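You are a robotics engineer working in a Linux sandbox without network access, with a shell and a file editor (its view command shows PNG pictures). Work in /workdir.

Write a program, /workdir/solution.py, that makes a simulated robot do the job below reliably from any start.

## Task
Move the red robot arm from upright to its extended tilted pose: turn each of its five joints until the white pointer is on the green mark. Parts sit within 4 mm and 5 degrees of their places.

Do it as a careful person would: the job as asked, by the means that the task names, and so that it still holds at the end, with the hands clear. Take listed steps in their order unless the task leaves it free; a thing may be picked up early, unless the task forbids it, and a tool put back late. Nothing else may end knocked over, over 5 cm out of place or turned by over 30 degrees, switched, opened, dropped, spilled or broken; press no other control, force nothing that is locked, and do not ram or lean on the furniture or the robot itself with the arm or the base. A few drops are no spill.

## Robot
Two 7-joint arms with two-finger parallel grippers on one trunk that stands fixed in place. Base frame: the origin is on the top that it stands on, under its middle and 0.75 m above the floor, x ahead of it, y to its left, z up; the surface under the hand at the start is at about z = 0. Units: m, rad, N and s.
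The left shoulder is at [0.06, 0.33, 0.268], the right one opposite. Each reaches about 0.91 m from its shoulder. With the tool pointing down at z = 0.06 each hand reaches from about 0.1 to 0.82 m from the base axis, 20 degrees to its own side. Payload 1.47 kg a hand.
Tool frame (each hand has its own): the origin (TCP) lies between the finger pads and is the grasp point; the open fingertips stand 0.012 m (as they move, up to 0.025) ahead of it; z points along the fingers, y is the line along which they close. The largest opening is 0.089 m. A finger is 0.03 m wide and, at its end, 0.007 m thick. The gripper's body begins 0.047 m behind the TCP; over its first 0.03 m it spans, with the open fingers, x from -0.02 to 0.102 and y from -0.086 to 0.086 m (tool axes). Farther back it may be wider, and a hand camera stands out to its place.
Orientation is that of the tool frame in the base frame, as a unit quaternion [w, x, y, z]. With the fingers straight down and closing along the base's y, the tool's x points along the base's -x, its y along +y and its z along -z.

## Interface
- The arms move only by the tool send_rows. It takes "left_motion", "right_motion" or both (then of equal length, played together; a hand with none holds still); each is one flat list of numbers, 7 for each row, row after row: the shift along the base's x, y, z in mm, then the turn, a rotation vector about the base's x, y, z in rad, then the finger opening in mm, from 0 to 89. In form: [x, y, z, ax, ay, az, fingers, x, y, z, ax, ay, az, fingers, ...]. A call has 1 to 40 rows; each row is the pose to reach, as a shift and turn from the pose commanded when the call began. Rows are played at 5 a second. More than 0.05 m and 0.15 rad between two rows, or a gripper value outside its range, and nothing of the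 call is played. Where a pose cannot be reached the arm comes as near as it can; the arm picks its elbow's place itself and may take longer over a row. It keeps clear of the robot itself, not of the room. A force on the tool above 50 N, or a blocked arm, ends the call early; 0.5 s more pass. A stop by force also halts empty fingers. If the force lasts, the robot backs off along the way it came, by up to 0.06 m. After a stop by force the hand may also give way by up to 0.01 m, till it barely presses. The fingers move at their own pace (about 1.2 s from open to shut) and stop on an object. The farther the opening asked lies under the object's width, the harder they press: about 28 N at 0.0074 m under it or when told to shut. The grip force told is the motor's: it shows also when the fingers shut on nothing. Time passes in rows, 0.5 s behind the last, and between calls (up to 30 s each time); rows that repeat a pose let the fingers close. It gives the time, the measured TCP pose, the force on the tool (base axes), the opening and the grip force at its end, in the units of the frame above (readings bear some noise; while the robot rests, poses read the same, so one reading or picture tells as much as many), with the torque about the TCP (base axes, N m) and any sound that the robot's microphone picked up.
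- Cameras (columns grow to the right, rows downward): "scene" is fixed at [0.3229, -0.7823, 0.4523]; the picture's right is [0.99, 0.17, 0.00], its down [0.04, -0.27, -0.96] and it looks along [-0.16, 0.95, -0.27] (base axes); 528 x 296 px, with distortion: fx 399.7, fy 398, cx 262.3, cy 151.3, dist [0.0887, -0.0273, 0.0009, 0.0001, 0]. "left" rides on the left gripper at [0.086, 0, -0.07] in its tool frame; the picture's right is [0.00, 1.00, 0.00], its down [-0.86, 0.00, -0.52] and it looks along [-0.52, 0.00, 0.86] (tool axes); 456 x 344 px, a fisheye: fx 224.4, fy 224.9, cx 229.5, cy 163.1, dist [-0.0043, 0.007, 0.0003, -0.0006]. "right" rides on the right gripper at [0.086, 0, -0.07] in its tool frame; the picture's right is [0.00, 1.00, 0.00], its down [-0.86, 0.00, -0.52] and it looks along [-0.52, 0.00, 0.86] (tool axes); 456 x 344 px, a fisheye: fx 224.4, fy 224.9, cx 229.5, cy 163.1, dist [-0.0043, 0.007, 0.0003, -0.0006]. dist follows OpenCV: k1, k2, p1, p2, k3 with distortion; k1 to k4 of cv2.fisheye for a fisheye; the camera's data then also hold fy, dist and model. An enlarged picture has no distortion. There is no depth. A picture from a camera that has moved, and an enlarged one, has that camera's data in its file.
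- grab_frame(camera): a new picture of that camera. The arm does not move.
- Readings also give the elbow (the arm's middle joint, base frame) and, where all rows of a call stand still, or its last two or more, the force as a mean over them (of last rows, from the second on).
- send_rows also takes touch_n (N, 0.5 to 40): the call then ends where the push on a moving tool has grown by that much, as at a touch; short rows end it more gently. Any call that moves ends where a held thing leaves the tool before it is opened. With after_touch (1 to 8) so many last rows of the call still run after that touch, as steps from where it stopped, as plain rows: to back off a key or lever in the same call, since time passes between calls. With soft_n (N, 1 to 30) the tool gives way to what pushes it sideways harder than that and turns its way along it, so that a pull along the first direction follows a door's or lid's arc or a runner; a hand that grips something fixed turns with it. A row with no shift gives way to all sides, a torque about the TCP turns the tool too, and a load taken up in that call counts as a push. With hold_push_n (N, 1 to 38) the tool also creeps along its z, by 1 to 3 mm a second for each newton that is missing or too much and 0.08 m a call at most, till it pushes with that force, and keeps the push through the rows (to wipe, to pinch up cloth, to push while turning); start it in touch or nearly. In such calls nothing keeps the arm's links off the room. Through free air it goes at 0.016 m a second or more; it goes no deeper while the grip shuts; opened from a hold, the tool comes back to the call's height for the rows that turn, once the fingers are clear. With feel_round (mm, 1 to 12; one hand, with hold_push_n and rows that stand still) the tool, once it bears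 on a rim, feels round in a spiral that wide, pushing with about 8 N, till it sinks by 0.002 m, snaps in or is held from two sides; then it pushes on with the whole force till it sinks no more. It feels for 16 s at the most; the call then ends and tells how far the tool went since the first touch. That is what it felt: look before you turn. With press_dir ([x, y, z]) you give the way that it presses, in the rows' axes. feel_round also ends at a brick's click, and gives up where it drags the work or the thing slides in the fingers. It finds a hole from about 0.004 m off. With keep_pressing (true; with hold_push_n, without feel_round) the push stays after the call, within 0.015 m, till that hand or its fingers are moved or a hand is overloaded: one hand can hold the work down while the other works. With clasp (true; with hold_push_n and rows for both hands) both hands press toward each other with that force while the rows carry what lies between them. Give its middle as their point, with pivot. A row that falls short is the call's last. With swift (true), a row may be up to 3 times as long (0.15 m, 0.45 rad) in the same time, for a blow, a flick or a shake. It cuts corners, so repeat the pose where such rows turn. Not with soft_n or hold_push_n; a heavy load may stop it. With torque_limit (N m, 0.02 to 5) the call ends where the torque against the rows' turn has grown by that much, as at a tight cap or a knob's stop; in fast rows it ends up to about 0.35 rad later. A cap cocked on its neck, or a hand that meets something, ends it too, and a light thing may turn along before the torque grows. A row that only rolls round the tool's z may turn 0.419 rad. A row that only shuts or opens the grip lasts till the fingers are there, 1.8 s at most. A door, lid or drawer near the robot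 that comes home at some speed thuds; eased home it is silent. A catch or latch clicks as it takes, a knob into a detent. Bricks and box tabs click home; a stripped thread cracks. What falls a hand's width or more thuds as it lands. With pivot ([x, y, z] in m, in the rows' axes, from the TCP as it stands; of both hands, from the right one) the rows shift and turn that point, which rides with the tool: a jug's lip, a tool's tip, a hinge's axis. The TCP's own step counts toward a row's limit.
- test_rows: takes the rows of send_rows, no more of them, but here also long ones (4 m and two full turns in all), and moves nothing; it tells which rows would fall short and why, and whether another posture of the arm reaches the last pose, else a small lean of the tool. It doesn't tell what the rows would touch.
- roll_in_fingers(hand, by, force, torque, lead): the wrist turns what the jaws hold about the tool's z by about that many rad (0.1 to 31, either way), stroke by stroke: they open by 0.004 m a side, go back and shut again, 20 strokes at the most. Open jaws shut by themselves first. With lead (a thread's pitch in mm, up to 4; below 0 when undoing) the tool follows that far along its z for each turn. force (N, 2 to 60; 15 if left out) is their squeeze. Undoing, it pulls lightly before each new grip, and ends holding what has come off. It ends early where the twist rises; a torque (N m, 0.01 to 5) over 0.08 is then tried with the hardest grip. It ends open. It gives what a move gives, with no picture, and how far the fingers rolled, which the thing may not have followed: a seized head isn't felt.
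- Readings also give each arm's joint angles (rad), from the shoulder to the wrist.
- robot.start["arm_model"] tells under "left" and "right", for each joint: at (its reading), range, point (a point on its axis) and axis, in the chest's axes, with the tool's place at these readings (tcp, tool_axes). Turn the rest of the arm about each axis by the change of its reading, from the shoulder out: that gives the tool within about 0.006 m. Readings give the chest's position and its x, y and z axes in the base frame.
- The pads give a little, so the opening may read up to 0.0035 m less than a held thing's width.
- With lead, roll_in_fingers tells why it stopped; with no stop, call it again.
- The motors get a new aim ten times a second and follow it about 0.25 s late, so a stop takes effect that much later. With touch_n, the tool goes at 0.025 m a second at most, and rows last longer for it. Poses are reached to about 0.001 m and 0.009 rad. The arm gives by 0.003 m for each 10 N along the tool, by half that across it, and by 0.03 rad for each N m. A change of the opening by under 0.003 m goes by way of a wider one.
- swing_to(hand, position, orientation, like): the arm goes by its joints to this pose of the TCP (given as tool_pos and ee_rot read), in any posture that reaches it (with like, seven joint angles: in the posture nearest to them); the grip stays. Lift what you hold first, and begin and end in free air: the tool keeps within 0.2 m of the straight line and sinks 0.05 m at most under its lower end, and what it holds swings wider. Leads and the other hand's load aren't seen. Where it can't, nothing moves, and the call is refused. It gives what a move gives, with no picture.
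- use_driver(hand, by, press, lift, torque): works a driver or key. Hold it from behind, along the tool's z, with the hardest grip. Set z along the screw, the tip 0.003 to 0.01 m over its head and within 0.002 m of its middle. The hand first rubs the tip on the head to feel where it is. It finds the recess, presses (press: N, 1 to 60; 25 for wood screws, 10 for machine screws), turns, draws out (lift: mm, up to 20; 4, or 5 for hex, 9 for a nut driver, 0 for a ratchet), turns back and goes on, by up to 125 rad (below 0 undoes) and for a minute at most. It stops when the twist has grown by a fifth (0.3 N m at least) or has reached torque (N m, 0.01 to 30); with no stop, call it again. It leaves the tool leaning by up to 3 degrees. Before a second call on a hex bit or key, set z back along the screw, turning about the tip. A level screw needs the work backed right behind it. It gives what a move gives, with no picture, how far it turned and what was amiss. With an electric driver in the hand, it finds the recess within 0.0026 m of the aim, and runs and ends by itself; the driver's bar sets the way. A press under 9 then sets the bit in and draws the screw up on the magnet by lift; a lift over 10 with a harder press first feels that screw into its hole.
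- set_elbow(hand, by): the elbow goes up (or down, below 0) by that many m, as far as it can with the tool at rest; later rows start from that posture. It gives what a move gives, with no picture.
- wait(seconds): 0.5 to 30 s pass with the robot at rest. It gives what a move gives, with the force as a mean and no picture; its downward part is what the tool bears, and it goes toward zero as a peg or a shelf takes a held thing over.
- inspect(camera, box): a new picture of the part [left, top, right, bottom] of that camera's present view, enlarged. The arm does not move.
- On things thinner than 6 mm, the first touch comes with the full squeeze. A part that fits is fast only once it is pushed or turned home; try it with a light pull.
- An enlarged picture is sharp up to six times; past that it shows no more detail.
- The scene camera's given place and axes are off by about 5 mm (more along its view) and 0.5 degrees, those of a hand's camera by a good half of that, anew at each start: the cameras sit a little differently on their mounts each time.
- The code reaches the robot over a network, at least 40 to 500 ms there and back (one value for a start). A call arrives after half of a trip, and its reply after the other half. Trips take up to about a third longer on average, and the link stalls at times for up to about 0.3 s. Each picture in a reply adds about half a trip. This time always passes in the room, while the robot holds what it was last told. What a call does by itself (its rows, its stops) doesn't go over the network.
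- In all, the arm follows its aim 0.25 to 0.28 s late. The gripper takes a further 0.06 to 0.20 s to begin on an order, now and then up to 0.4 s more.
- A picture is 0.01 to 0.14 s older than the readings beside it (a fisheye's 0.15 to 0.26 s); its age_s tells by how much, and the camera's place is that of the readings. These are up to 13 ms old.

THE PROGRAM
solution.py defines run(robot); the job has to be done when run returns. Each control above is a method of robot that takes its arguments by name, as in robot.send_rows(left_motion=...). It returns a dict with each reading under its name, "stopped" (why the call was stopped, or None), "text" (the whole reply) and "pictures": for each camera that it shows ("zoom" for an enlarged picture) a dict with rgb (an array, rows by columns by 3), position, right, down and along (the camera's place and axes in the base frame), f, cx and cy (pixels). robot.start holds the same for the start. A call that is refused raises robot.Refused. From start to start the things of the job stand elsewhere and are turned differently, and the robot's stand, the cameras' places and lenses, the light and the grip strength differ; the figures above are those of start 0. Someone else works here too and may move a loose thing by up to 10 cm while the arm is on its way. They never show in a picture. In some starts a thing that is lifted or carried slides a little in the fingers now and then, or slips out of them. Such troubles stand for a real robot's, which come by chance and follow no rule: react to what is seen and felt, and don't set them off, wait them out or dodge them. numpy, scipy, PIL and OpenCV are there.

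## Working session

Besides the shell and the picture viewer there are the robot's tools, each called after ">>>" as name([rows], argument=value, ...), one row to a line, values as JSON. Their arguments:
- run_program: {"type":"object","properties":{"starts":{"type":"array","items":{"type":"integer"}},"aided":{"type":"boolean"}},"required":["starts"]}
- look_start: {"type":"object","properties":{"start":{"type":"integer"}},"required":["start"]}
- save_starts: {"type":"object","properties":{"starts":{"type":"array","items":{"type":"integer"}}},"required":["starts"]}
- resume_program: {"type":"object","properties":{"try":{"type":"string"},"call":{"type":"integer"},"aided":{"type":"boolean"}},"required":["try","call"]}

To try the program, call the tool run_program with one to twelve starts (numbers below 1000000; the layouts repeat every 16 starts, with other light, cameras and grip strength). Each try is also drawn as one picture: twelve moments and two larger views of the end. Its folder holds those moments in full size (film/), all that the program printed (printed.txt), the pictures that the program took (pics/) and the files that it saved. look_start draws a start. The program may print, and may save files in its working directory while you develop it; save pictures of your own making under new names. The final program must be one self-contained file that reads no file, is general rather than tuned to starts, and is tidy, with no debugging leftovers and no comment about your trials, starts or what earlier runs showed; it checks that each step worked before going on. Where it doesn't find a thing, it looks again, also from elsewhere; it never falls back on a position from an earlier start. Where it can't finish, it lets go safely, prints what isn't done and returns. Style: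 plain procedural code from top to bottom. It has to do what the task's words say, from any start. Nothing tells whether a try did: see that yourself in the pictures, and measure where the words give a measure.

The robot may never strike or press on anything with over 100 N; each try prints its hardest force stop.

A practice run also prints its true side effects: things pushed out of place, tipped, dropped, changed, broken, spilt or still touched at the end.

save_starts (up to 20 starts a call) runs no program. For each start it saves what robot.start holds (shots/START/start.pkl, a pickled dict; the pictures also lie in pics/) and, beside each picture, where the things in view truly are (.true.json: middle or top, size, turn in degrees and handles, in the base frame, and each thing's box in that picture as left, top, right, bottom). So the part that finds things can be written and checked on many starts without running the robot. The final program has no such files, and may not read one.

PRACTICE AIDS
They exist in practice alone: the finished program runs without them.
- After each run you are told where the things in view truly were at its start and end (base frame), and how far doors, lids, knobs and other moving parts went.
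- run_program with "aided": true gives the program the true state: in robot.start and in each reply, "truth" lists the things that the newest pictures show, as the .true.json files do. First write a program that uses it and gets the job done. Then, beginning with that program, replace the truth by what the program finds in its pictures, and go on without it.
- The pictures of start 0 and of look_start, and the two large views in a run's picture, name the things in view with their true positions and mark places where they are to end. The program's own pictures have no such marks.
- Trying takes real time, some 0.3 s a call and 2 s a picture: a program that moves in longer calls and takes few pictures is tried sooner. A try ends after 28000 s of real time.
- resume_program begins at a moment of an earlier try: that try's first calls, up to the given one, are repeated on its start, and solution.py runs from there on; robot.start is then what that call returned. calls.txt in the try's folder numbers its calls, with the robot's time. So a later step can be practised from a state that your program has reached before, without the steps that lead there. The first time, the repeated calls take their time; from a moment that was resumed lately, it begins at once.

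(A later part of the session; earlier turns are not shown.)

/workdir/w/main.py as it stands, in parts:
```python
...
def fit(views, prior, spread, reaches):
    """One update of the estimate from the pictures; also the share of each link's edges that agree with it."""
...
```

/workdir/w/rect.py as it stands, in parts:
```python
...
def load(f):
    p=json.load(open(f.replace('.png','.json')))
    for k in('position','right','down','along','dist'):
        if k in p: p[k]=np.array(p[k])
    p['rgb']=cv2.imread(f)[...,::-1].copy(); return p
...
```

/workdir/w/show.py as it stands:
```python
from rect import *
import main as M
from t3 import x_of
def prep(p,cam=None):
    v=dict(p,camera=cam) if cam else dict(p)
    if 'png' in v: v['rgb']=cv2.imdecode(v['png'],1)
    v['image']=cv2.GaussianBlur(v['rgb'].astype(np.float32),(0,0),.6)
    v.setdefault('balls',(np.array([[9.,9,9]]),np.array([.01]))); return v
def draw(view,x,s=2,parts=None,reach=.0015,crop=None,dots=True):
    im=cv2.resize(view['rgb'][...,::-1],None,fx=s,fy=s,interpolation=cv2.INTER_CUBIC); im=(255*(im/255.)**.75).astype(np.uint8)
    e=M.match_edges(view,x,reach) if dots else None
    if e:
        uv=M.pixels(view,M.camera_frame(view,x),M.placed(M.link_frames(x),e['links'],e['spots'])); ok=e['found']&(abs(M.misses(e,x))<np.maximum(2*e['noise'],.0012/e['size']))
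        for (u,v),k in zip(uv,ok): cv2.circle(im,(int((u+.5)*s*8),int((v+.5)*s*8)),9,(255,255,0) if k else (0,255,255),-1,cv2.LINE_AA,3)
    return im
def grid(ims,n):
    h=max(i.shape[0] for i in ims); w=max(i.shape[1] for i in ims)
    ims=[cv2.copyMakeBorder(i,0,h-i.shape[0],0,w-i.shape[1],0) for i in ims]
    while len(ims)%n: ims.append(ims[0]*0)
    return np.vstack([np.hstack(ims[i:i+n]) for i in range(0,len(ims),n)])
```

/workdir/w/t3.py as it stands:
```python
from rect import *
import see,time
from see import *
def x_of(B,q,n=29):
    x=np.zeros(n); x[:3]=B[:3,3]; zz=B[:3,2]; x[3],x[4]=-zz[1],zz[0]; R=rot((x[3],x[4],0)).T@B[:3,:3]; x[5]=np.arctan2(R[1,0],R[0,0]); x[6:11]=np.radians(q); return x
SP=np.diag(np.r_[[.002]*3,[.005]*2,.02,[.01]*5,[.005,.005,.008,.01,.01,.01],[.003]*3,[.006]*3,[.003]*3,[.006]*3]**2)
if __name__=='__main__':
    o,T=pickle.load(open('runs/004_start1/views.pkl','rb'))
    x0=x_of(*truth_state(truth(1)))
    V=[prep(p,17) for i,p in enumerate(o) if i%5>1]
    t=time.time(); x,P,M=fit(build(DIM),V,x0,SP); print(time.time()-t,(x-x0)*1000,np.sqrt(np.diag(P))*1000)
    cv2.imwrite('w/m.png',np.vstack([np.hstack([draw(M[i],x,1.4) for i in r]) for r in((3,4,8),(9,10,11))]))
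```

View /workdir/runs/009_start12/film.png

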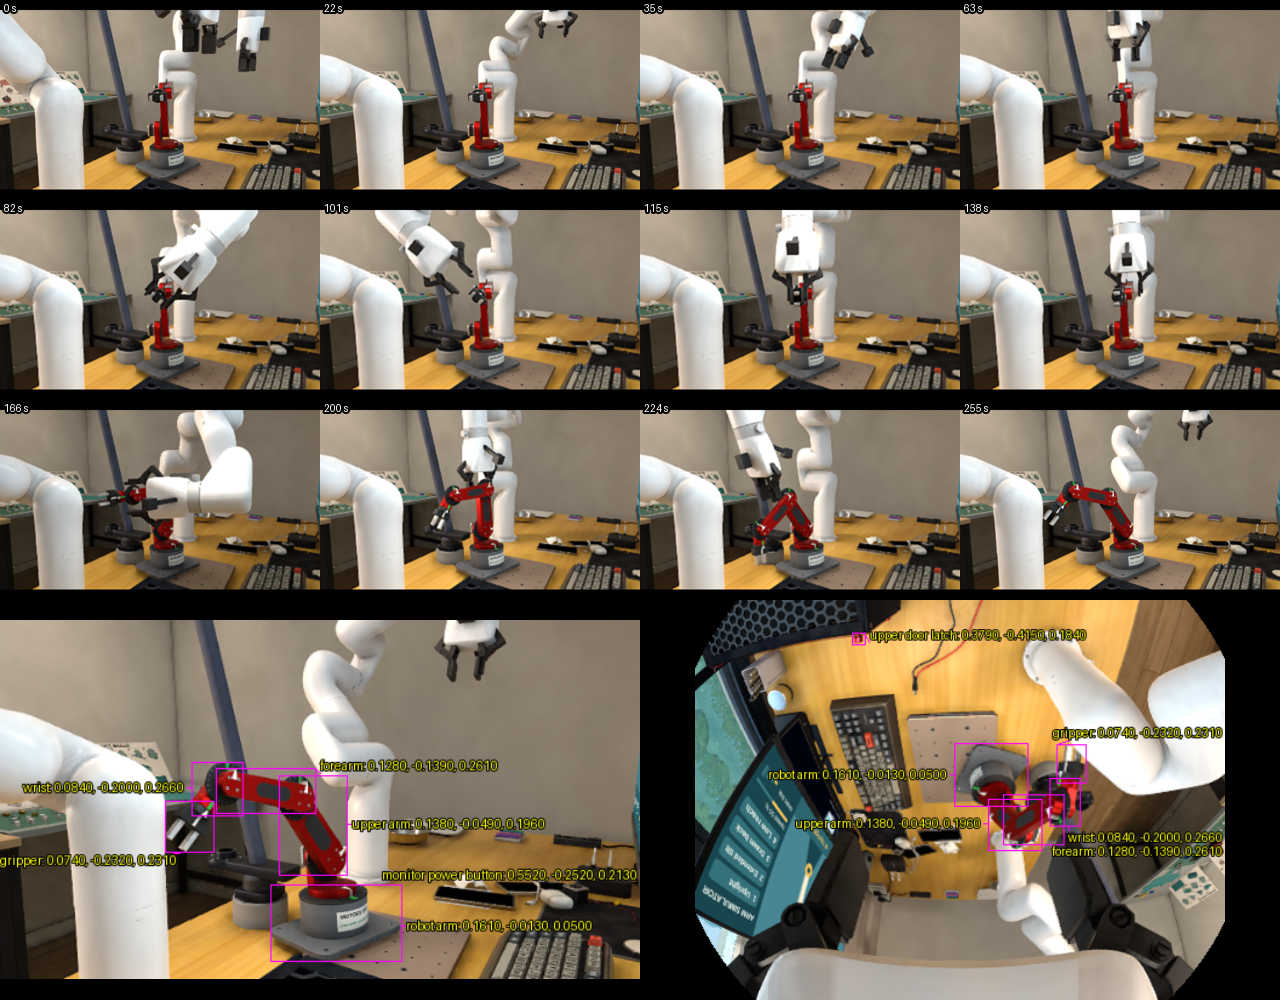

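```bash
cd /workdir; grep -h 'swing_to' runs/009_start*/log.txt | awk '$NF>0.12 || /0.2[45][0-9]*, -?0.3[89]/' | cut -c1-160; cat > w/t9.py <<'E'
from show import *
L=pickle.load(open('runs/009_start0/log.pkl','rb'))
bad=[e for e in L if not e['ok'] and e['reaches'][0]<.01]; print(len(bad))
e=bad[0]; V=[prep(v) for v in e['views']]; r=M.fit(V,e['prior'],e['spread'],e['reaches']); print(r['agree'],r['total'],(r['x']-e['true'])[:11]*1000)
cv2.imwrite('w/m.png',grid([draw(v,r['x'],1.4) for v in V],2))
E
python w/t9.py
```

```text
   #2 t9 swing_to right [0.2504, -0.3844, 0.4691] F[-0.3, 0.0, 0.9] open 0.0888 q[ 1.  -1.1 -0.5  1.9 -0.3  2.1  2.1] like-miss 0.11  
   #4 t19 swing_to left [0.2498, 0.3836, 0.4694] F[0.4, -1.0, 0.1] open 0.0888 q[ 1.  -1.1 -0.5  1.9 -0.3  2.1  2.1] like-miss 0.11  
   #29 t56 swing_to left [0.3293, -0.1371, 0.3357] F[-0.4, 0.1, -0.1] open 0.0699 q[ 1.1  0.   0.   1.8 -0.1  1.1  0.4] like-miss 0.24  
   #125 t184 swing_to left [0.2506, 0.3835, 0.4691] F[0.0, -1.1, 0.3] open 0.0436 q[ 1.  -1.1 -0.5  1.9 -0.3  2.1  2.1] like-miss 0.11  
   #177 t263 swing_to right [0.2502, -0.3835, 0.4696] F[0.4, -0.4, -0.9] open 0.0467 q[ 1.  -1.1 -0.5  1.9 -0.3  2.1  2.1] like-miss 0.11  
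   #193 t299 swing_to left [0.2504, 0.3833, 0.4689] F[1.1, -0.4, -0.9] open 0.0436 q[ 1.  -1.1 -0.5  1.9 -0.3  2.1  2.1] like-miss 0.11  
   #207 t333 swing_to right [0.2512, -0.3847, 0.4698] F[0.0, 0.6, 0.1] open 0.0467 q[ 1.  -1.1 -0.5  1.9 -0.3  2.1  2.1] like-miss 0.11  
   #223 t372 swing_to left [0.2507, 0.3842, 0.4686] F[0.0, 0.0, 0.7] open 0.0436 q[ 1.  -1.1 -0.5  1.9 -0.3  2.1  2.1] like-miss 0.11  
   #258 t429 swing_to right [0.2497, -0.3833, 0.4696] F[1.1, 0.4, 0.5] open 0.0886 q[ 1.  -1.1 -0.5  1.9 -0.3  2.1  2.1] like-miss 0.11  
   #2 t10 swing_to right [0.25, -0.3841, 0.4696] F[-0.4, 0.6, 0.3] open 0.0887 q[ 1.  -1.1 -0.5  1.9 -0.3  2.1  2.1] like-miss 0.12  
   #4 t20 swing_to left [0.2498, 0.3837, 0.4702] F[0.2, -0.4, -0.8] open 0.089 q[ 1.  -1.1 -0.5  1.9 -0.3  2.1  2.1] like-miss 0.11  
   #148 t255 swing_to left [0.2494, 0.3841, 0.4703] F[-0.7, -0.5, 0.6] open 0.0436 q[ 0.5 -0.9 -0.4  1.9 -0.1  2.   1.7] like-miss 0.60  
   #2 t6 swing_to right [0.2501, -0.3835, 0.4696] F[-0.1, -0.4, -0.1] open 0.0887 q[ 1.  -1.1 -0.5  1.9 -0.3  2.1  2.1] like-miss 0.11  
   #4 t17 swing_to left [0.25, 0.3839, 0.4698] F[-0.6, 0.6, 0.3] open 0.0888 q[ 1.  -1.1 -0.5  1.9 -0.3  2.1  2.1] like-miss 0.11  
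5
[493. 216. 132. 110. 151. 364.] [526. 316. 229. 309. 194. 424.] [   0.066    0.207    0.005   -1.795    1.563 6281.28    -0.836   -4.164    4.861  -11.801    5.898]
```

View /workdir/w/m.png

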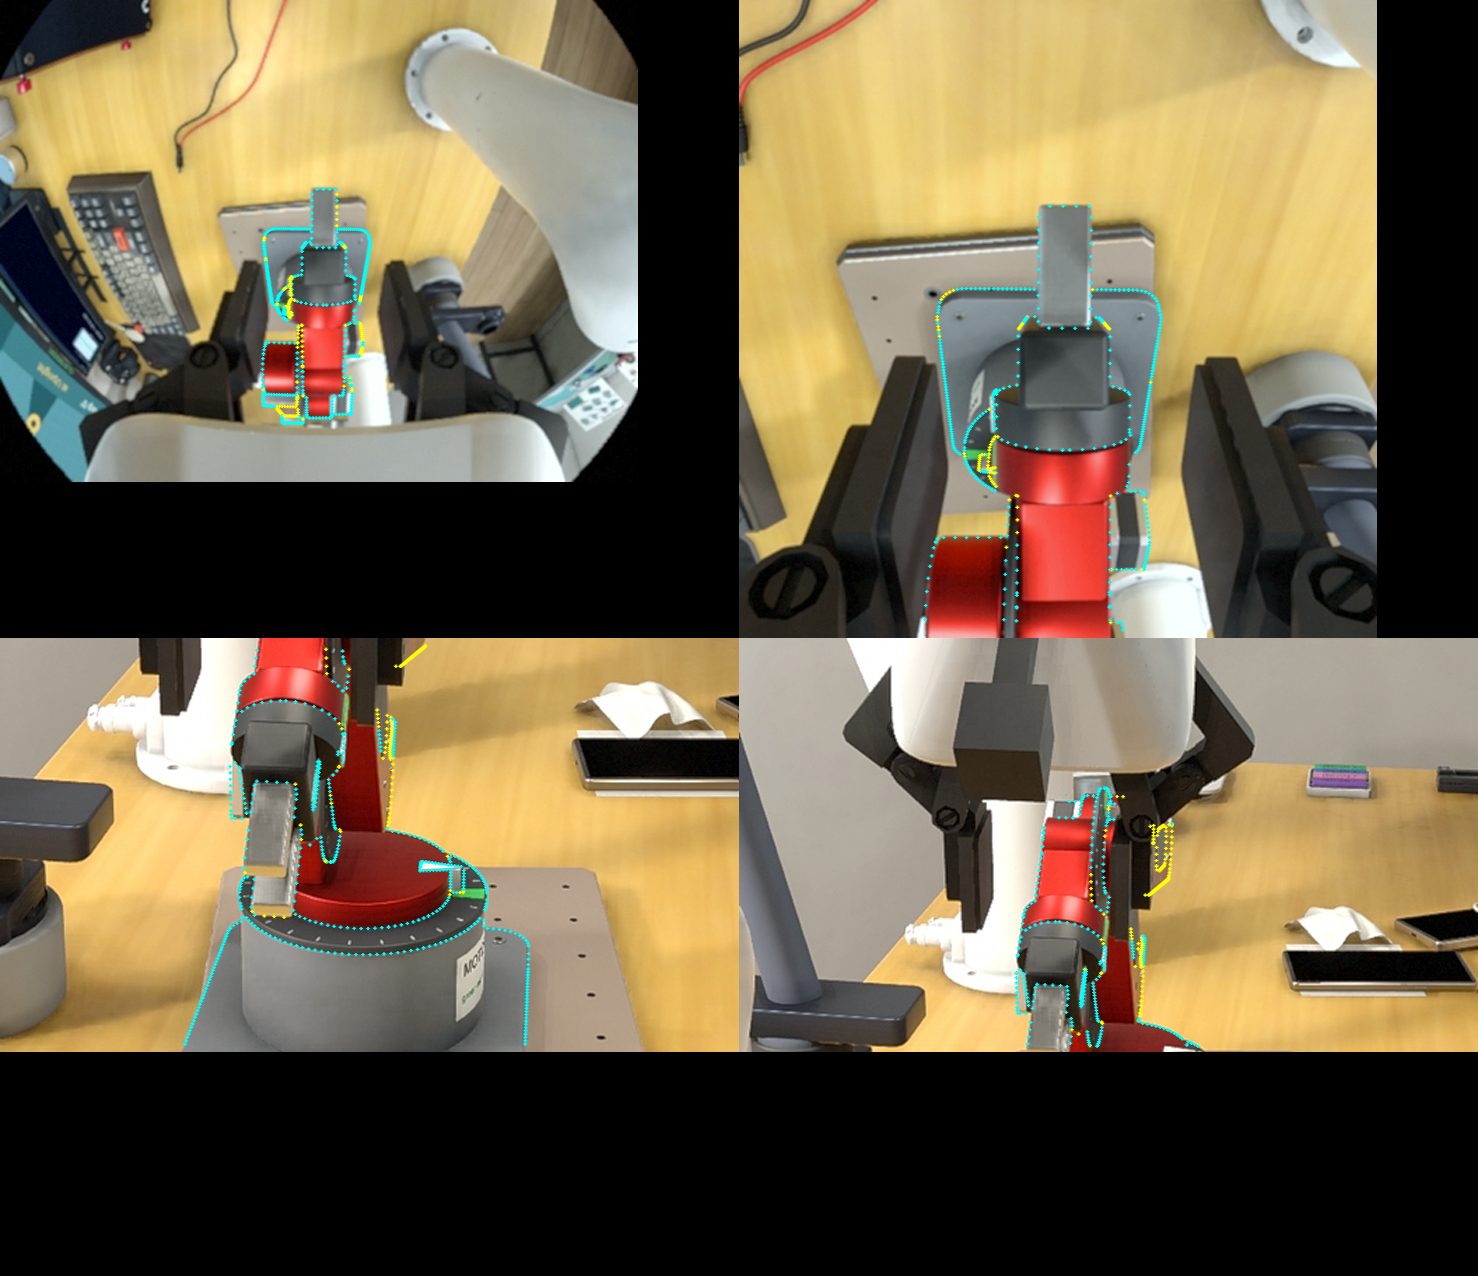

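```bash
cd /workdir; wc -l w/main.py; sed -n 1,420p w/main.py
```

```text
1010 w/main.py
"""Turn the five joints of the small red arm until each white pointer is on its green mark.

The red arm is tracked by fitting a solid model of it to the edges in the pictures. Each joint is
turned by gripping the link behind it and moving the hand round that joint's axis.
"""
import itertools

import cv2
import numpy as np
from scipy.ndimage import minimum_filter1d
from scipy.spatial import ConvexHull
from scipy.spatial.transform import Rotation

HANDS = ('left', 'right')
JOINT_NAMES = ('turret', 'shoulder', 'elbow', 'wrist', 'claw roll')
BASE, TURRET, UPPER, FORE, WRIST, CLAW = range(6)
NONE, RED, DARK, GREY, LIGHT, WHITE = range(6)

# The estimate x: the base's position, tilt and yaw, the five joints, and each camera's mounting error.
JOINTS, CAMERAS, SIZE = slice(6, 11), {'scene': 11, 'left': 17, 'right': 23}, 29
UPRIGHT = np.radians([45, 0, 0, 0, 0])
JOINT_AXES = np.array([(0, 0, 1), (0, -1, 0), (0, -1, 0), (0, -1, 0), (-1, 0, 0)])
JOINT_SHIFTS = np.array([(0, 0, 0), (0, 0, .125), (0, 0, .13), (.12, 0, 0), (.044, 0, 0)])

# Each dial: its scale, a strip of it under the pointer, and half the width of a mark in degrees.
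SCALES = [np.radians(np.arange(low, high + 1)) for low, high in ((-100, 100), (-70, 25), (-30, 80), (-90, 60), (-30, 150))]
STRIPS = np.array([[(0, r, .0703) for r in (.046, .049, .052)], [(-r, -.0119, 0) for r in (.031, .034, .0365)],
                   [(0, .0133, r) for r in (.026, .029, .0315)], [(0, .0136, r) for r in (.0235, .0255, .0272)],
                   [(u, 0, .0172) for u in (-.009, -.006, -.003)]])
MARK_HALVES = (5, 5, 5, 5, 8)

AIM, ACCEPT = np.radians(2.2), np.radians(4)
GIVE = np.radians([.3, .6, 1.4, 2.4, .2])  # how far each joint lags behind the hand that turns it
HOVER = .06
PARK = np.array([1.1, -1.15, -.5, 1.9, -.3, 2.1, 2.2])


class GiveUp(Exception):
    pass


# ---------------------------------------------------------------- geometry

def rot(vector):
    return Rotation.from_rotvec(vector).as_matrix()


def frame(turn=(0, 0, 0), shift=(0, 0, 0)):
    pose = np.eye(4)
    pose[:3, :3], pose[:3, 3] = rot(turn), shift
    return pose


def carry(pose, points):
    return points @ np.swapaxes(pose[..., :3, :3], -1, -2) + pose[..., None, :3, 3]


def backed(pose, distance):
    return pose @ frame(shift=(0, 0, -distance))


def difference(a, b):
    """The shift and the rotation vector that take pose a to pose b."""
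    turn = Rotation.from_matrix(b[..., :3, :3] @ np.swapaxes(a[..., :3, :3], -1, -2)).as_rotvec()
    return b[..., :3, 3] - a[..., :3, 3], turn


# ---------------------------------------------------------------- the red arm

def prism(link, colour, axis, low, high, circles):
    """The hull of some circles (a, b, radius), drawn out along an axis of its link; all in mm."""
    angles = np.radians(np.arange(0, 360, 10))
    dots = np.concatenate([np.c_[a + r * np.cos(angles), b + r * np.sin(angles)] if r else [[a, b]]
                           for a, b, r in circles]) / 1000
    outline = dots[ConvexHull(dots).vertices]
    plane, axis = np.delete(np.eye(3), axis, 0), np.eye(3)[axis]
    sides = np.roll(outline, -1, 0) - outline
    lengths = np.linalg.norm(sides, axis=1)
    sides /= lengths[:, None]
    normals = np.c_[sides[:, 1], -sides[:, 0]]
    return dict(link=link, colour=colour, axis=axis, ends=(high / 1000, low / 1000), outline=outline @ plane,
                sides=sides @ plane, lengths=lengths, solid=high - low > 1.5 and colour != WHITE,
                normals=np.r_[normals @ plane, [axis, -axis]],
                offsets=np.r_[(normals * outline).sum(1), high / 1000, -low / 1000])


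def box(a0, a1, b0, b1, r=0):
    return [(a, b, r) for a in (a0 + r, a1 - r) for b in (b0 + r, b1 - r)]


PARTS = [
    prism(BASE, GREY, 2, 0, 11, box(-85, 85, -75, 75, 18)),
    prism(BASE, GREY, 2, 11, 66, [(0, 0, 55)]),
    prism(BASE, DARK, 2, 66, 70, [(0, 0, 56)]),
    prism(TURRET, RED, 2, 70, 82, [(0, 0, 39.6)]),
    prism(TURRET, RED, 1, -33, -15, [(0, 125, 25.4), (-25.4, 82, 0), (25.4, 82, 0)]),
    prism(TURRET, LIGHT, 1, -57, -33, box(-17, 17, 108, 142, 3)),
    prism(TURRET, DARK, 1, -14.6, -12.2, [(0, 125, 38.8)]),
    prism(UPPER, RED, 1, -11, 11, [(0, 0, 24.3), (0, 130, 21.2)]),
    prism(UPPER, DARK, 1, 11, 11.3, [(0, 39, 13.5), (0, 80.5, 13.5)]),
    prism(UPPER, LIGHT, 1, -29, -11, box(-13.7, 13.7, 116.3, 143.7, 3)),
    prism(UPPER, DARK, 1, 11.3, 13, [(0, 130, 33.8)]),
    prism(FORE, RED, 1, 14.5, 32.3, [(0, 0, 19.7), (120, 0, 15.6)]),
    prism(FORE, DARK, 1, 32.3, 32.6, [(36.3, 0, 9.7), (74.6, 0, 9.7)]),
    prism(WRIST, DARK, 1, 11, 13.3, [(0, 0, 28.6)]),
    prism(WRIST, RED, 1, -11, 11, [(0, 0, 15.7)]),
    prism(WRIST, RED, 1, -11, 11, box(0, 32, -13.5, 13.5)),
    prism(WRIST, RED, 0, 32, 44, [(0, 0, 17)]),
    prism(CLAW, DARK, 0, 0, 10, [(0, 0, 17)]),
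    prism(CLAW, DARK, 0, 10, 28, box(-22, 22, -10.3, 10.3, 2)),
    prism(CLAW, LIGHT, 0, 28, 56, box(9, 16, -6, 6)),
    prism(CLAW, LIGHT, 0, 28, 56, box(-16, -9, -6, 6)),
    prism(TURRET, WHITE, 2, 82, 83, [(-4.1, 26, 0), (4.1, 26, 0), (0, 45.4, 0)]),
    prism(TURRET, WHITE, 2, 71, 82, box(-1.2, 1.2, 39.6, 45.4)),
    prism(UPPER, WHITE, 1, 11, 12, [(-12, -4.1, 0), (-12, 4.1, 0), (-30.2, 0, 0)]),
    prism(UPPER, WHITE, 1, -11, 11, box(-30.2, -24.3, -1.2, 1.2)),
    prism(FORE, WHITE, 1, 32.3, 33.3, [(-4.1, 8, 0), (4.1, 8, 0), (0, 26.4, 0)]),
    prism(FORE, WHITE, 1, 14.5, 32.3, box(-1.2, 1.2, 19.7, 26.4)),
    prism(FORE, WHITE, 1, 32.3, 33.3, [(115.9, 6, 0), (124.1, 6, 0), (120, 22.1, 0)]),
    prism(FORE, WHITE, 1, 14.5, 32.3, box(118.8, 121.2, 15.6, 22.1)),
    prism(CLAW, WHITE, 2, 10.3, 10.7, box(11, 27, -1.5, 1.5)),
    prism(CLAW, WHITE, 2, 16.5, 17.5, [(0, 0, 0), (10, -4, 0), (10, 4, 0)]),
]
SOLIDS = [part for part in PARTS if part['solid']]

# Balls (link, centre, radius) that cover the links that sweep through the room.
RED_BALLS = [(UPPER, (0, 0, .13), .035), (FORE, (.045, .023, 0), .022), (FORE, (.085, .023, 0), .022),
             (FORE, (.12, .023, 0), .022), (WRIST, (0, .005, 0), .029), (WRIST, (.035, 0, 0), .02),
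             (CLAW, (.005, 0, 0), .018), (CLAW, (.02, .012, 0), .014), (CLAW, (.02, -.012, 0), .014),
             (CLAW, (.036, .012, 0), .008), (CLAW, (.036, -.012, 0), .008),
             (CLAW, (.05, .012, 0), .008), (CLAW, (.05, -.012, 0), .008)]


def link_frames(x):
    """Frames of the base and the five links: x ahead, y out of the dials, z up."""
    frames = [frame((x[3], x[4], 0), x[:3]) @ frame((0, 0, x[5]))]
    for angle, axis, shift in zip(x[JOINTS], JOINT_AXES, JOINT_SHIFTS):
        frames.append(frames[-1] @ frame(axis * angle, shift))
    return np.array(frames)


def dial_points(x, joint, angles):
    """Where a dial's strip for each of these angles lies. The wrist carries its dial, the others their pointers."""
    turns = -angles if joint + 1 == WRIST else angles - x[6 + joint]
    local = STRIPS[joint] @ np.swapaxes(rot(turns[:, None] * JOINT_AXES[joint]), 1, 2)
    return carry(link_frames(x)[joint + 1], local)


def placed(frames, links, spots):
    return np.einsum('nij,nj->ni', frames[links, :3, :3], spots) + frames[links, :3, 3]


def changed(x, index, value):
    x = x.copy()
    x[index] = value
    return x


def cast(frames, eye, points):
    """Where the rays from the eye first meet the model (1 is at the points), and the colour there."""
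    rays = points - eye
    depth, colour = np.full(len(rays), np.inf), np.full(len(rays), NONE)
    for part in PARTS:
        pose = frames[part['link']]
        normals = part['normals'] @ pose[:3, :3].T
        rate = rays @ normals.T + 1e-12
        t = (part['offsets'] - normals @ (eye - pose[:3, 3])) / rate
        enter, leave = np.where(rate < 0, t, 0).max(1), np.where(rate > 0, t, np.inf).min(1)
        hit = (enter < leave) & (enter < depth)
        depth[hit], colour[hit] = enter[hit], part['colour']
    return depth, colour


def distance_to_red(frames, points):
    nearest = np.full(points.shape[:-1], .2)
    for part in SOLIDS:
        pose = frames[part['link']]
        local = (points - pose[:3, 3]) @ pose[:3, :3]
        near = np.linalg.norm(local - part['outline'].mean(0), axis=-1) < .25
        sides = local[near] @ part['normals'].T - part['offsets']
        wall, cap = sides[:, :-2].max(1), sides[:, -2:].max(1)
        gap = np.hypot(np.maximum(wall, 0), np.maximum(cap, 0)) + np.minimum(np.maximum(wall, cap), 0)
        nearest[near] = np.minimum(nearest[near], gap)
    return nearest


# ---------------------------------------------------------------- our own arms

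def arm_model(start, hand):
    model = start['arm_model'][hand]
    chest, axes = np.array(start['chest position']), np.array(start['chest axes']).T
    tool = np.eye(4)
    tool[:3] = np.c_[axes @ np.array(model['tool_axes']).T, axes @ model['tcp'] + chest]
    axis = np.array(model['axis']) @ axes.T
    limits = np.array(model['range']) + [.1, -.1]
    limits[3], limits[5] = (.5, 2.95), (.3, 2.8)
    return dict(at=np.array(model['at']), limits=limits, point=np.array(model['point']) @ axes.T + chest,
                axis=axis / np.linalg.norm(axis, axis=1)[:, None], tool=tool, inward=-1 if hand == 'left' else 1)


def chain(arm, postures):
    """For each posture: the joints' points, their axes and the tool pose."""
    pose, points, axes = np.tile(np.eye(4), (len(postures), 1, 1)), [], []
    for k in range(7):
        points.append(pose[:, :3, :3] @ arm['point'][k] + pose[:, :3, 3])
        axes.append(pose[:, :3, :3] @ arm['axis'][k])
        step = np.tile(np.eye(4), (len(postures), 1, 1))
        step[:, :3, :3] = rot((postures[:, k:k + 1] - arm['at'][k]) * arm['axis'][k])
        step[:, :3, 3] = arm['point'][k] - step[:, :3, :3] @ arm['point'][k]
        pose = pose @ step
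    return np.stack(points, 1), np.stack(axes, 1), pose @ arm['tool']


def solve(arm, goals, postures, rounds):
    """Postures near the given ones that reach the goals, and which of them do."""
    for _ in range(rounds):
        points, axes, tool = chain(arm, postures)
        shift, turn = difference(tool, goals)
        miss = np.c_[shift, .3 * turn]
        slope = np.concatenate([np.cross(axes, tool[:, None, :3, 3] - points), .3 * axes], 2)
        push = np.linalg.solve(np.swapaxes(slope, 1, 2) @ slope + 1e-4 * np.eye(6), miss[..., None])
        step = (slope @ push)[..., 0]
        postures = np.clip(postures + step / np.maximum(1, abs(step).max(1, keepdims=True) / .4), *arm['limits'].T)
    return postures, np.linalg.norm(miss, axis=1) < .002


def tool_balls(opening):
    """Balls (x, y, z, radius, margin) that cover the gripper, in the tool frame."""
    tip, balls = .025 - .013 * (opening / .089) ** 2, []
    for side in (-1, 1):
        y = side * opening / 2
        balls += [(x, y + side * .004, z, .004, .002) for x in (-.011, 0, .011) for z in (tip - .004, tip - .016)]
        balls += [(x, y + side * .007, tip - z, .007, .002) for x in (-.008, .008) for z in (.028, .04)]
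        balls += [(0, y + side * .018, tip - .056, .015, .003), (0, side * .058, -.068, .02, .003)]
        balls += [(0, side * y, -.068, .022, .003) for y in (.012, .036)]
        balls += [(0, side * .026, z, .036, .005) for z in (-.095, -.125)]
    return np.array(balls + [(.086, 0, -.072, .02, .008), (.058, 0, -.098, .012, .008), (-.046, 0, -.115, .026, .008),
                             (0, 0, -.165, .043, .012), (0, 0, -.21, .043, .012), (0, 0, -.255, .048, .012)])


def arm_balls(arm, postures, opening):
    """Centres, radii and margins of the balls that cover an arm; the first five are its column and shoulder."""
    points, axes, tool = chain(arm, postures)
    shoulder, elbow, wrist = points[:, 1], points[:, 3], points[:, 4]
    housing = shoulder + arm['inward'] * .052 * axes[:, 1]
    outward = -arm['inward'] * axes[:, 3]
    links = [(shoulder * [1, 1, z], .048, .005) for z in (.3, .5, .7)] + [(shoulder, .052, .005), (housing, .055, .005)]
    links += [(housing + (points[:, 2] - shoulder) * .3, .06, .015)]
    links += [(shoulder + (points[:, 2] - shoulder) * t, .06, .015) for t in (.45, .7)]
    links += [(elbow, .075, .015), (elbow + .06 * outward, .06, .015)]
    links += [(elbow + (wrist - elbow) * t, r, .015) for t, r in ((.25, .085), (.45, .07), (.65, .06), (.85, .06))]
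    links += [(wrist, .062, .012)]
    hand = tool_balls(opening)
    centres = np.concatenate([np.stack([c for c, _, _ in links], 1), carry(tool, hand[:, :3])], 1)
    return centres, np.r_[[r for _, r, _ in links], hand[:, 3]], np.r_[[m for _, _, m in links], hand[:, 4]]


def distance_to_box(points, low, high):
    return np.linalg.norm(points - np.clip(points, low, high), axis=-1)


def distance_to_mast(points):
    foot, lean = np.array([-.005, 0, .11]), np.array([-.24, 0, .971])
    along = np.clip((points - foot) @ lean, 0, 1)
    pole = np.linalg.norm(points - foot - along[..., None] * lean, axis=-1) - .017
    return np.minimum(pole, distance_to_box(points, (-.075, -.042, 0), (.065, .042, .115)))


def distance_to_room(points):
    """Distance to the robot's mast and to the zones of the screens, the lamp, the computer and the desk."""
    zones = (((.55, -2, 0), (2, 2, 2)), ((.34, -2, .665), (2, 2, 2)), ((.37, -2, 0), (2, -.255, .21)), ((-2, -2, -1), (2, 2, .08)))
    return np.min([distance_to_mast(points)] + [distance_to_box(points, *corners) for corners in zones], axis=0)


def distance_to_balls(points, centres, radii):
    return (np.linalg.norm(points[..., None, :] - centres[..., None, :, :], axis=-1) - radii).min(-1)


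def clearance(job, hand, postures, opening, x):
    """For each posture, the room left beyond the margins between this arm and everything else."""
    centres, radii, margins = arm_balls(job['arms'][hand], postures, opening)
    red = distance_to_red(link_frames(x), centres) - radii - margins
    moving, radii = centres[:, 6:], radii[6:]
    idle, idle_radii, _ = arm_balls(job['arms'][other_hand(hand)], PARK[None], .089)
    room = np.minimum(distance_to_room(moving), distance_to_balls(moving, idle[0], idle_radii) - .02) - radii - .008
    own = distance_to_balls(moving[:, 8:], centres[:, :8], np.full(8, .06)) - radii[8:] - .01
    return np.min([3 * red[:, 15:].min(1), red[:, :15].min(1), room.min(1), own.min(1)], axis=0)


def red_clearance(job, x):
    """The room between the red arm and what stands fixed, our own columns included."""
    links, spots, radii = (np.array(column) for column in zip(*RED_BALLS))
    centres = placed(link_frames(x), links, spots)
    room = distance_to_mast(centres)
    for arm in job['arms'].values():
        balls, sizes, _ = arm_balls(arm, PARK[None], .089)
        room = np.minimum(room, distance_to_balls(centres, balls[0, :8], sizes[:8]))
    return (room - radii).min()


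def other_hand(hand):
    return HANDS[1 - HANDS.index(hand)]


# ---------------------------------------------------------------- seeing

def camera_frame(view, x):
    pose, slot = np.eye(4), CAMERAS[view['camera']]
    pose[:3] = np.c_[view['right'], view['down'], view['along'], view['position']]
    return pose @ frame(x[slot + 3:slot + 6], x[slot:slot + 3])


def pixels(lens, camera, points):
    x, y, z = np.moveaxis((points - camera[:3, 3]) @ camera[:3, :3], -1, 0)
    k = lens.get('dist')
    if lens.get('model') == 'fisheye':
        r = np.hypot(x, y) + 1e-9
        t = np.arctan2(r, z)
        scale = t * (1 + k[0] * t ** 2 + k[1] * t ** 4 + k[2] * t ** 6 + k[3] * t ** 8) / r
    else:
        scale = 1 / np.maximum(z, 1e-3)
        if k is not None:
            r2 = np.minimum((x * x + y * y) * scale ** 2, 1.5)
            scale = scale * (1 + k[0] * r2 + k[1] * r2 ** 2)
    return np.stack([lens['cx'] + lens['f'] * x * scale, lens['cy'] + lens.get('fy', lens['f']) * y * scale], -1)


def sample(image, uv):
    uv = uv.astype(np.float32)
    return cv2.remap(image, uv[..., 0], uv[..., 1], cv2.INTER_LINEAR, borderMode=cv2.BORDER_REPLICATE)


def redness(rgb):
    r, g, b = np.moveaxis(rgb, -1, 0)
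    return np.clip(((r - np.maximum(g, b) - .5 * abs(g - b)) / (r + 12) - .22) / .16, 0, 1)


def greenness(rgb):
    r, g, b = np.moveaxis(rgb, -1, 0)
    return np.clip(((g - np.maximum(r, b)) / (g + 15) - .1) / .2, 0, 1)


def likeness(rgb, colour):
    red = redness(rgb)
    plain = np.clip((.55 - np.ptp(rgb, axis=-1) / (rgb.max(-1) + 20)) / .15, 0, 1) * (1 - red)
    return np.select([colour[:, None] == NONE, colour[:, None] == RED], [1 - red, red], plain)


def in_sight(view, x, points, slack=.0012):
    """Which points lie in the picture, hidden neither by the red arm nor by our own arms."""
    camera = camera_frame(view, x)
    eye, uv = camera[:3, 3], pixels(view, camera, points)
    seen = (uv > 4).all(1) & (uv < np.array(view['rgb'].shape[1::-1]) - 5).all(1)
    rays = points[seen] - eye
    centres, radii = view['balls']
    centres, lengths = centres - eye, np.linalg.norm(rays, axis=1)
    apart = np.linalg.norm(centres, axis=1)
    along = np.clip(rays @ centres.T / lengths[:, None], 0, lengths[:, None])
    blocked = (apart ** 2 - along ** 2 < radii ** 2) & (apart > radii + .005) & (along < lengths[:, None])
    seen[seen] = ~blocked.any(1) & (cast(link_frames(x), eye, points[seen])[0] > 1 - slack / lengths)
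    return seen


def edge_points(frames, eye, step):
    """Points on the outlines of the parts as seen from the eye: place, direction and link."""
    spots, ways, links = [], [], []
    for part in PARTS:
        pose = frames[part['link']]
        front = part['normals'] @ ((eye - pose[:3, 3]) @ pose[:3, :3]) > part['offsets']
        walls = front[:-2]
        pitch = step / 2 if part['colour'] == WHITE else step
        starts = np.r_[0, np.cumsum(part['lengths'])]
        along = np.arange(pitch / 2, starts[-1], pitch)
        side = np.searchsorted(starts, along) - 1
        rim = part['outline'][side] + part['sides'][side] * (along - starts[side])[:, None]
        lines = [(rim[walls[side] != cap] + level * part['axis'], part['sides'][side][walls[side] != cap])
                 for level, cap in zip(part['ends'], front[-2:])]
        levels = np.arange(part['ends'][1] + pitch / 2, part['ends'][0] - pitch / 4, pitch)[:, None] * part['axis']
        lines += [(corner + levels, np.tile(part['axis'], (len(levels), 1)))
                  for corner in part['outline'][walls != np.roll(walls, 1)]]
        for spot, way in lines:
            spots.append(spot)
            ways.append(way)
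            links.append(np.full(len(spot), part['link']))
    return np.concatenate(spots), np.concatenate(ways), np.concatenate(links)


def match_edges(view, x, reach):
    """Search across each of the model's edges for a step between the colours expected there."""
    frames, camera = link_frames(x), camera_frame(view, x)
    eye = camera[:3, 3]
    spots, ways, links = edge_points(frames, eye, .003 if reach < .005 else .005)
    keep = in_sight(view, x, placed(frames, links, spots))
    spots, ways, links = spots[keep], ways[keep], links[keep]
    points, ahead = placed(frames, links, spots), placed(frames, links, spots + ways * 1e-4)
    size = np.linalg.norm(points - eye, axis=1) / view['f']
    across = np.cross(ahead - points, points - eye)
    across *= (size / np.linalg.norm(across, axis=1))[:, None]
    far_a, a, b, far_b = (cast(frames, eye, points + k * across)[1] for k in (-2.5, -.3, .3, 2.5))
    keep = (a != b) & (((a == far_a) & (b == far_b)) | (a == WHITE) | (b == WHITE))
    sure = (a == RED) | (b == RED)
    keep &= sure | (reach < .007)
    if keep.sum() < 5:
        return None
    spots, links, points, ahead, across, size, a, b, sure = (
        v[keep] for v in (spots, links, points, ahead, across, size, a, b, sure))
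    uv = pixels(view, camera, points)
    tangent = pixels(view, camera, ahead) - uv
    normal = np.c_[tangent[:, 1], -tangent[:, 0]] / np.linalg.norm(tangent, axis=1)[:, None]
    normal *= np.sign((normal * (pixels(view, camera, points + across) - uv)).sum(1))[:, None]

    span = int(2 * np.clip(reach / np.median(size), 2.5, 60))
    steps = np.arange(-span - 5, span + 6) / 2
    line = sample(view['image'], uv[:, None] + steps[:, None] * normal[:, None])
    jump = np.linalg.norm(line[:, 6:-2] - line[:, 2:-6], axis=2)
    before, after, middle = line[:, 1:-9], line[:, 9:-1], jump[:, 1:-1]
    shade = np.array([0, 0, -1, 0, 0, 1])
    brighter = (shade[b] - shade[a]) * ((a > RED) & (b > RED))
    score = likeness(before, a) * likeness(after, b) * ((after - before).sum(2) * brighter[:, None] >= 0)
    score *= (middle >= jump[:, :-2]) & (middle >= jump[:, 2:]) & (middle > 8)
```

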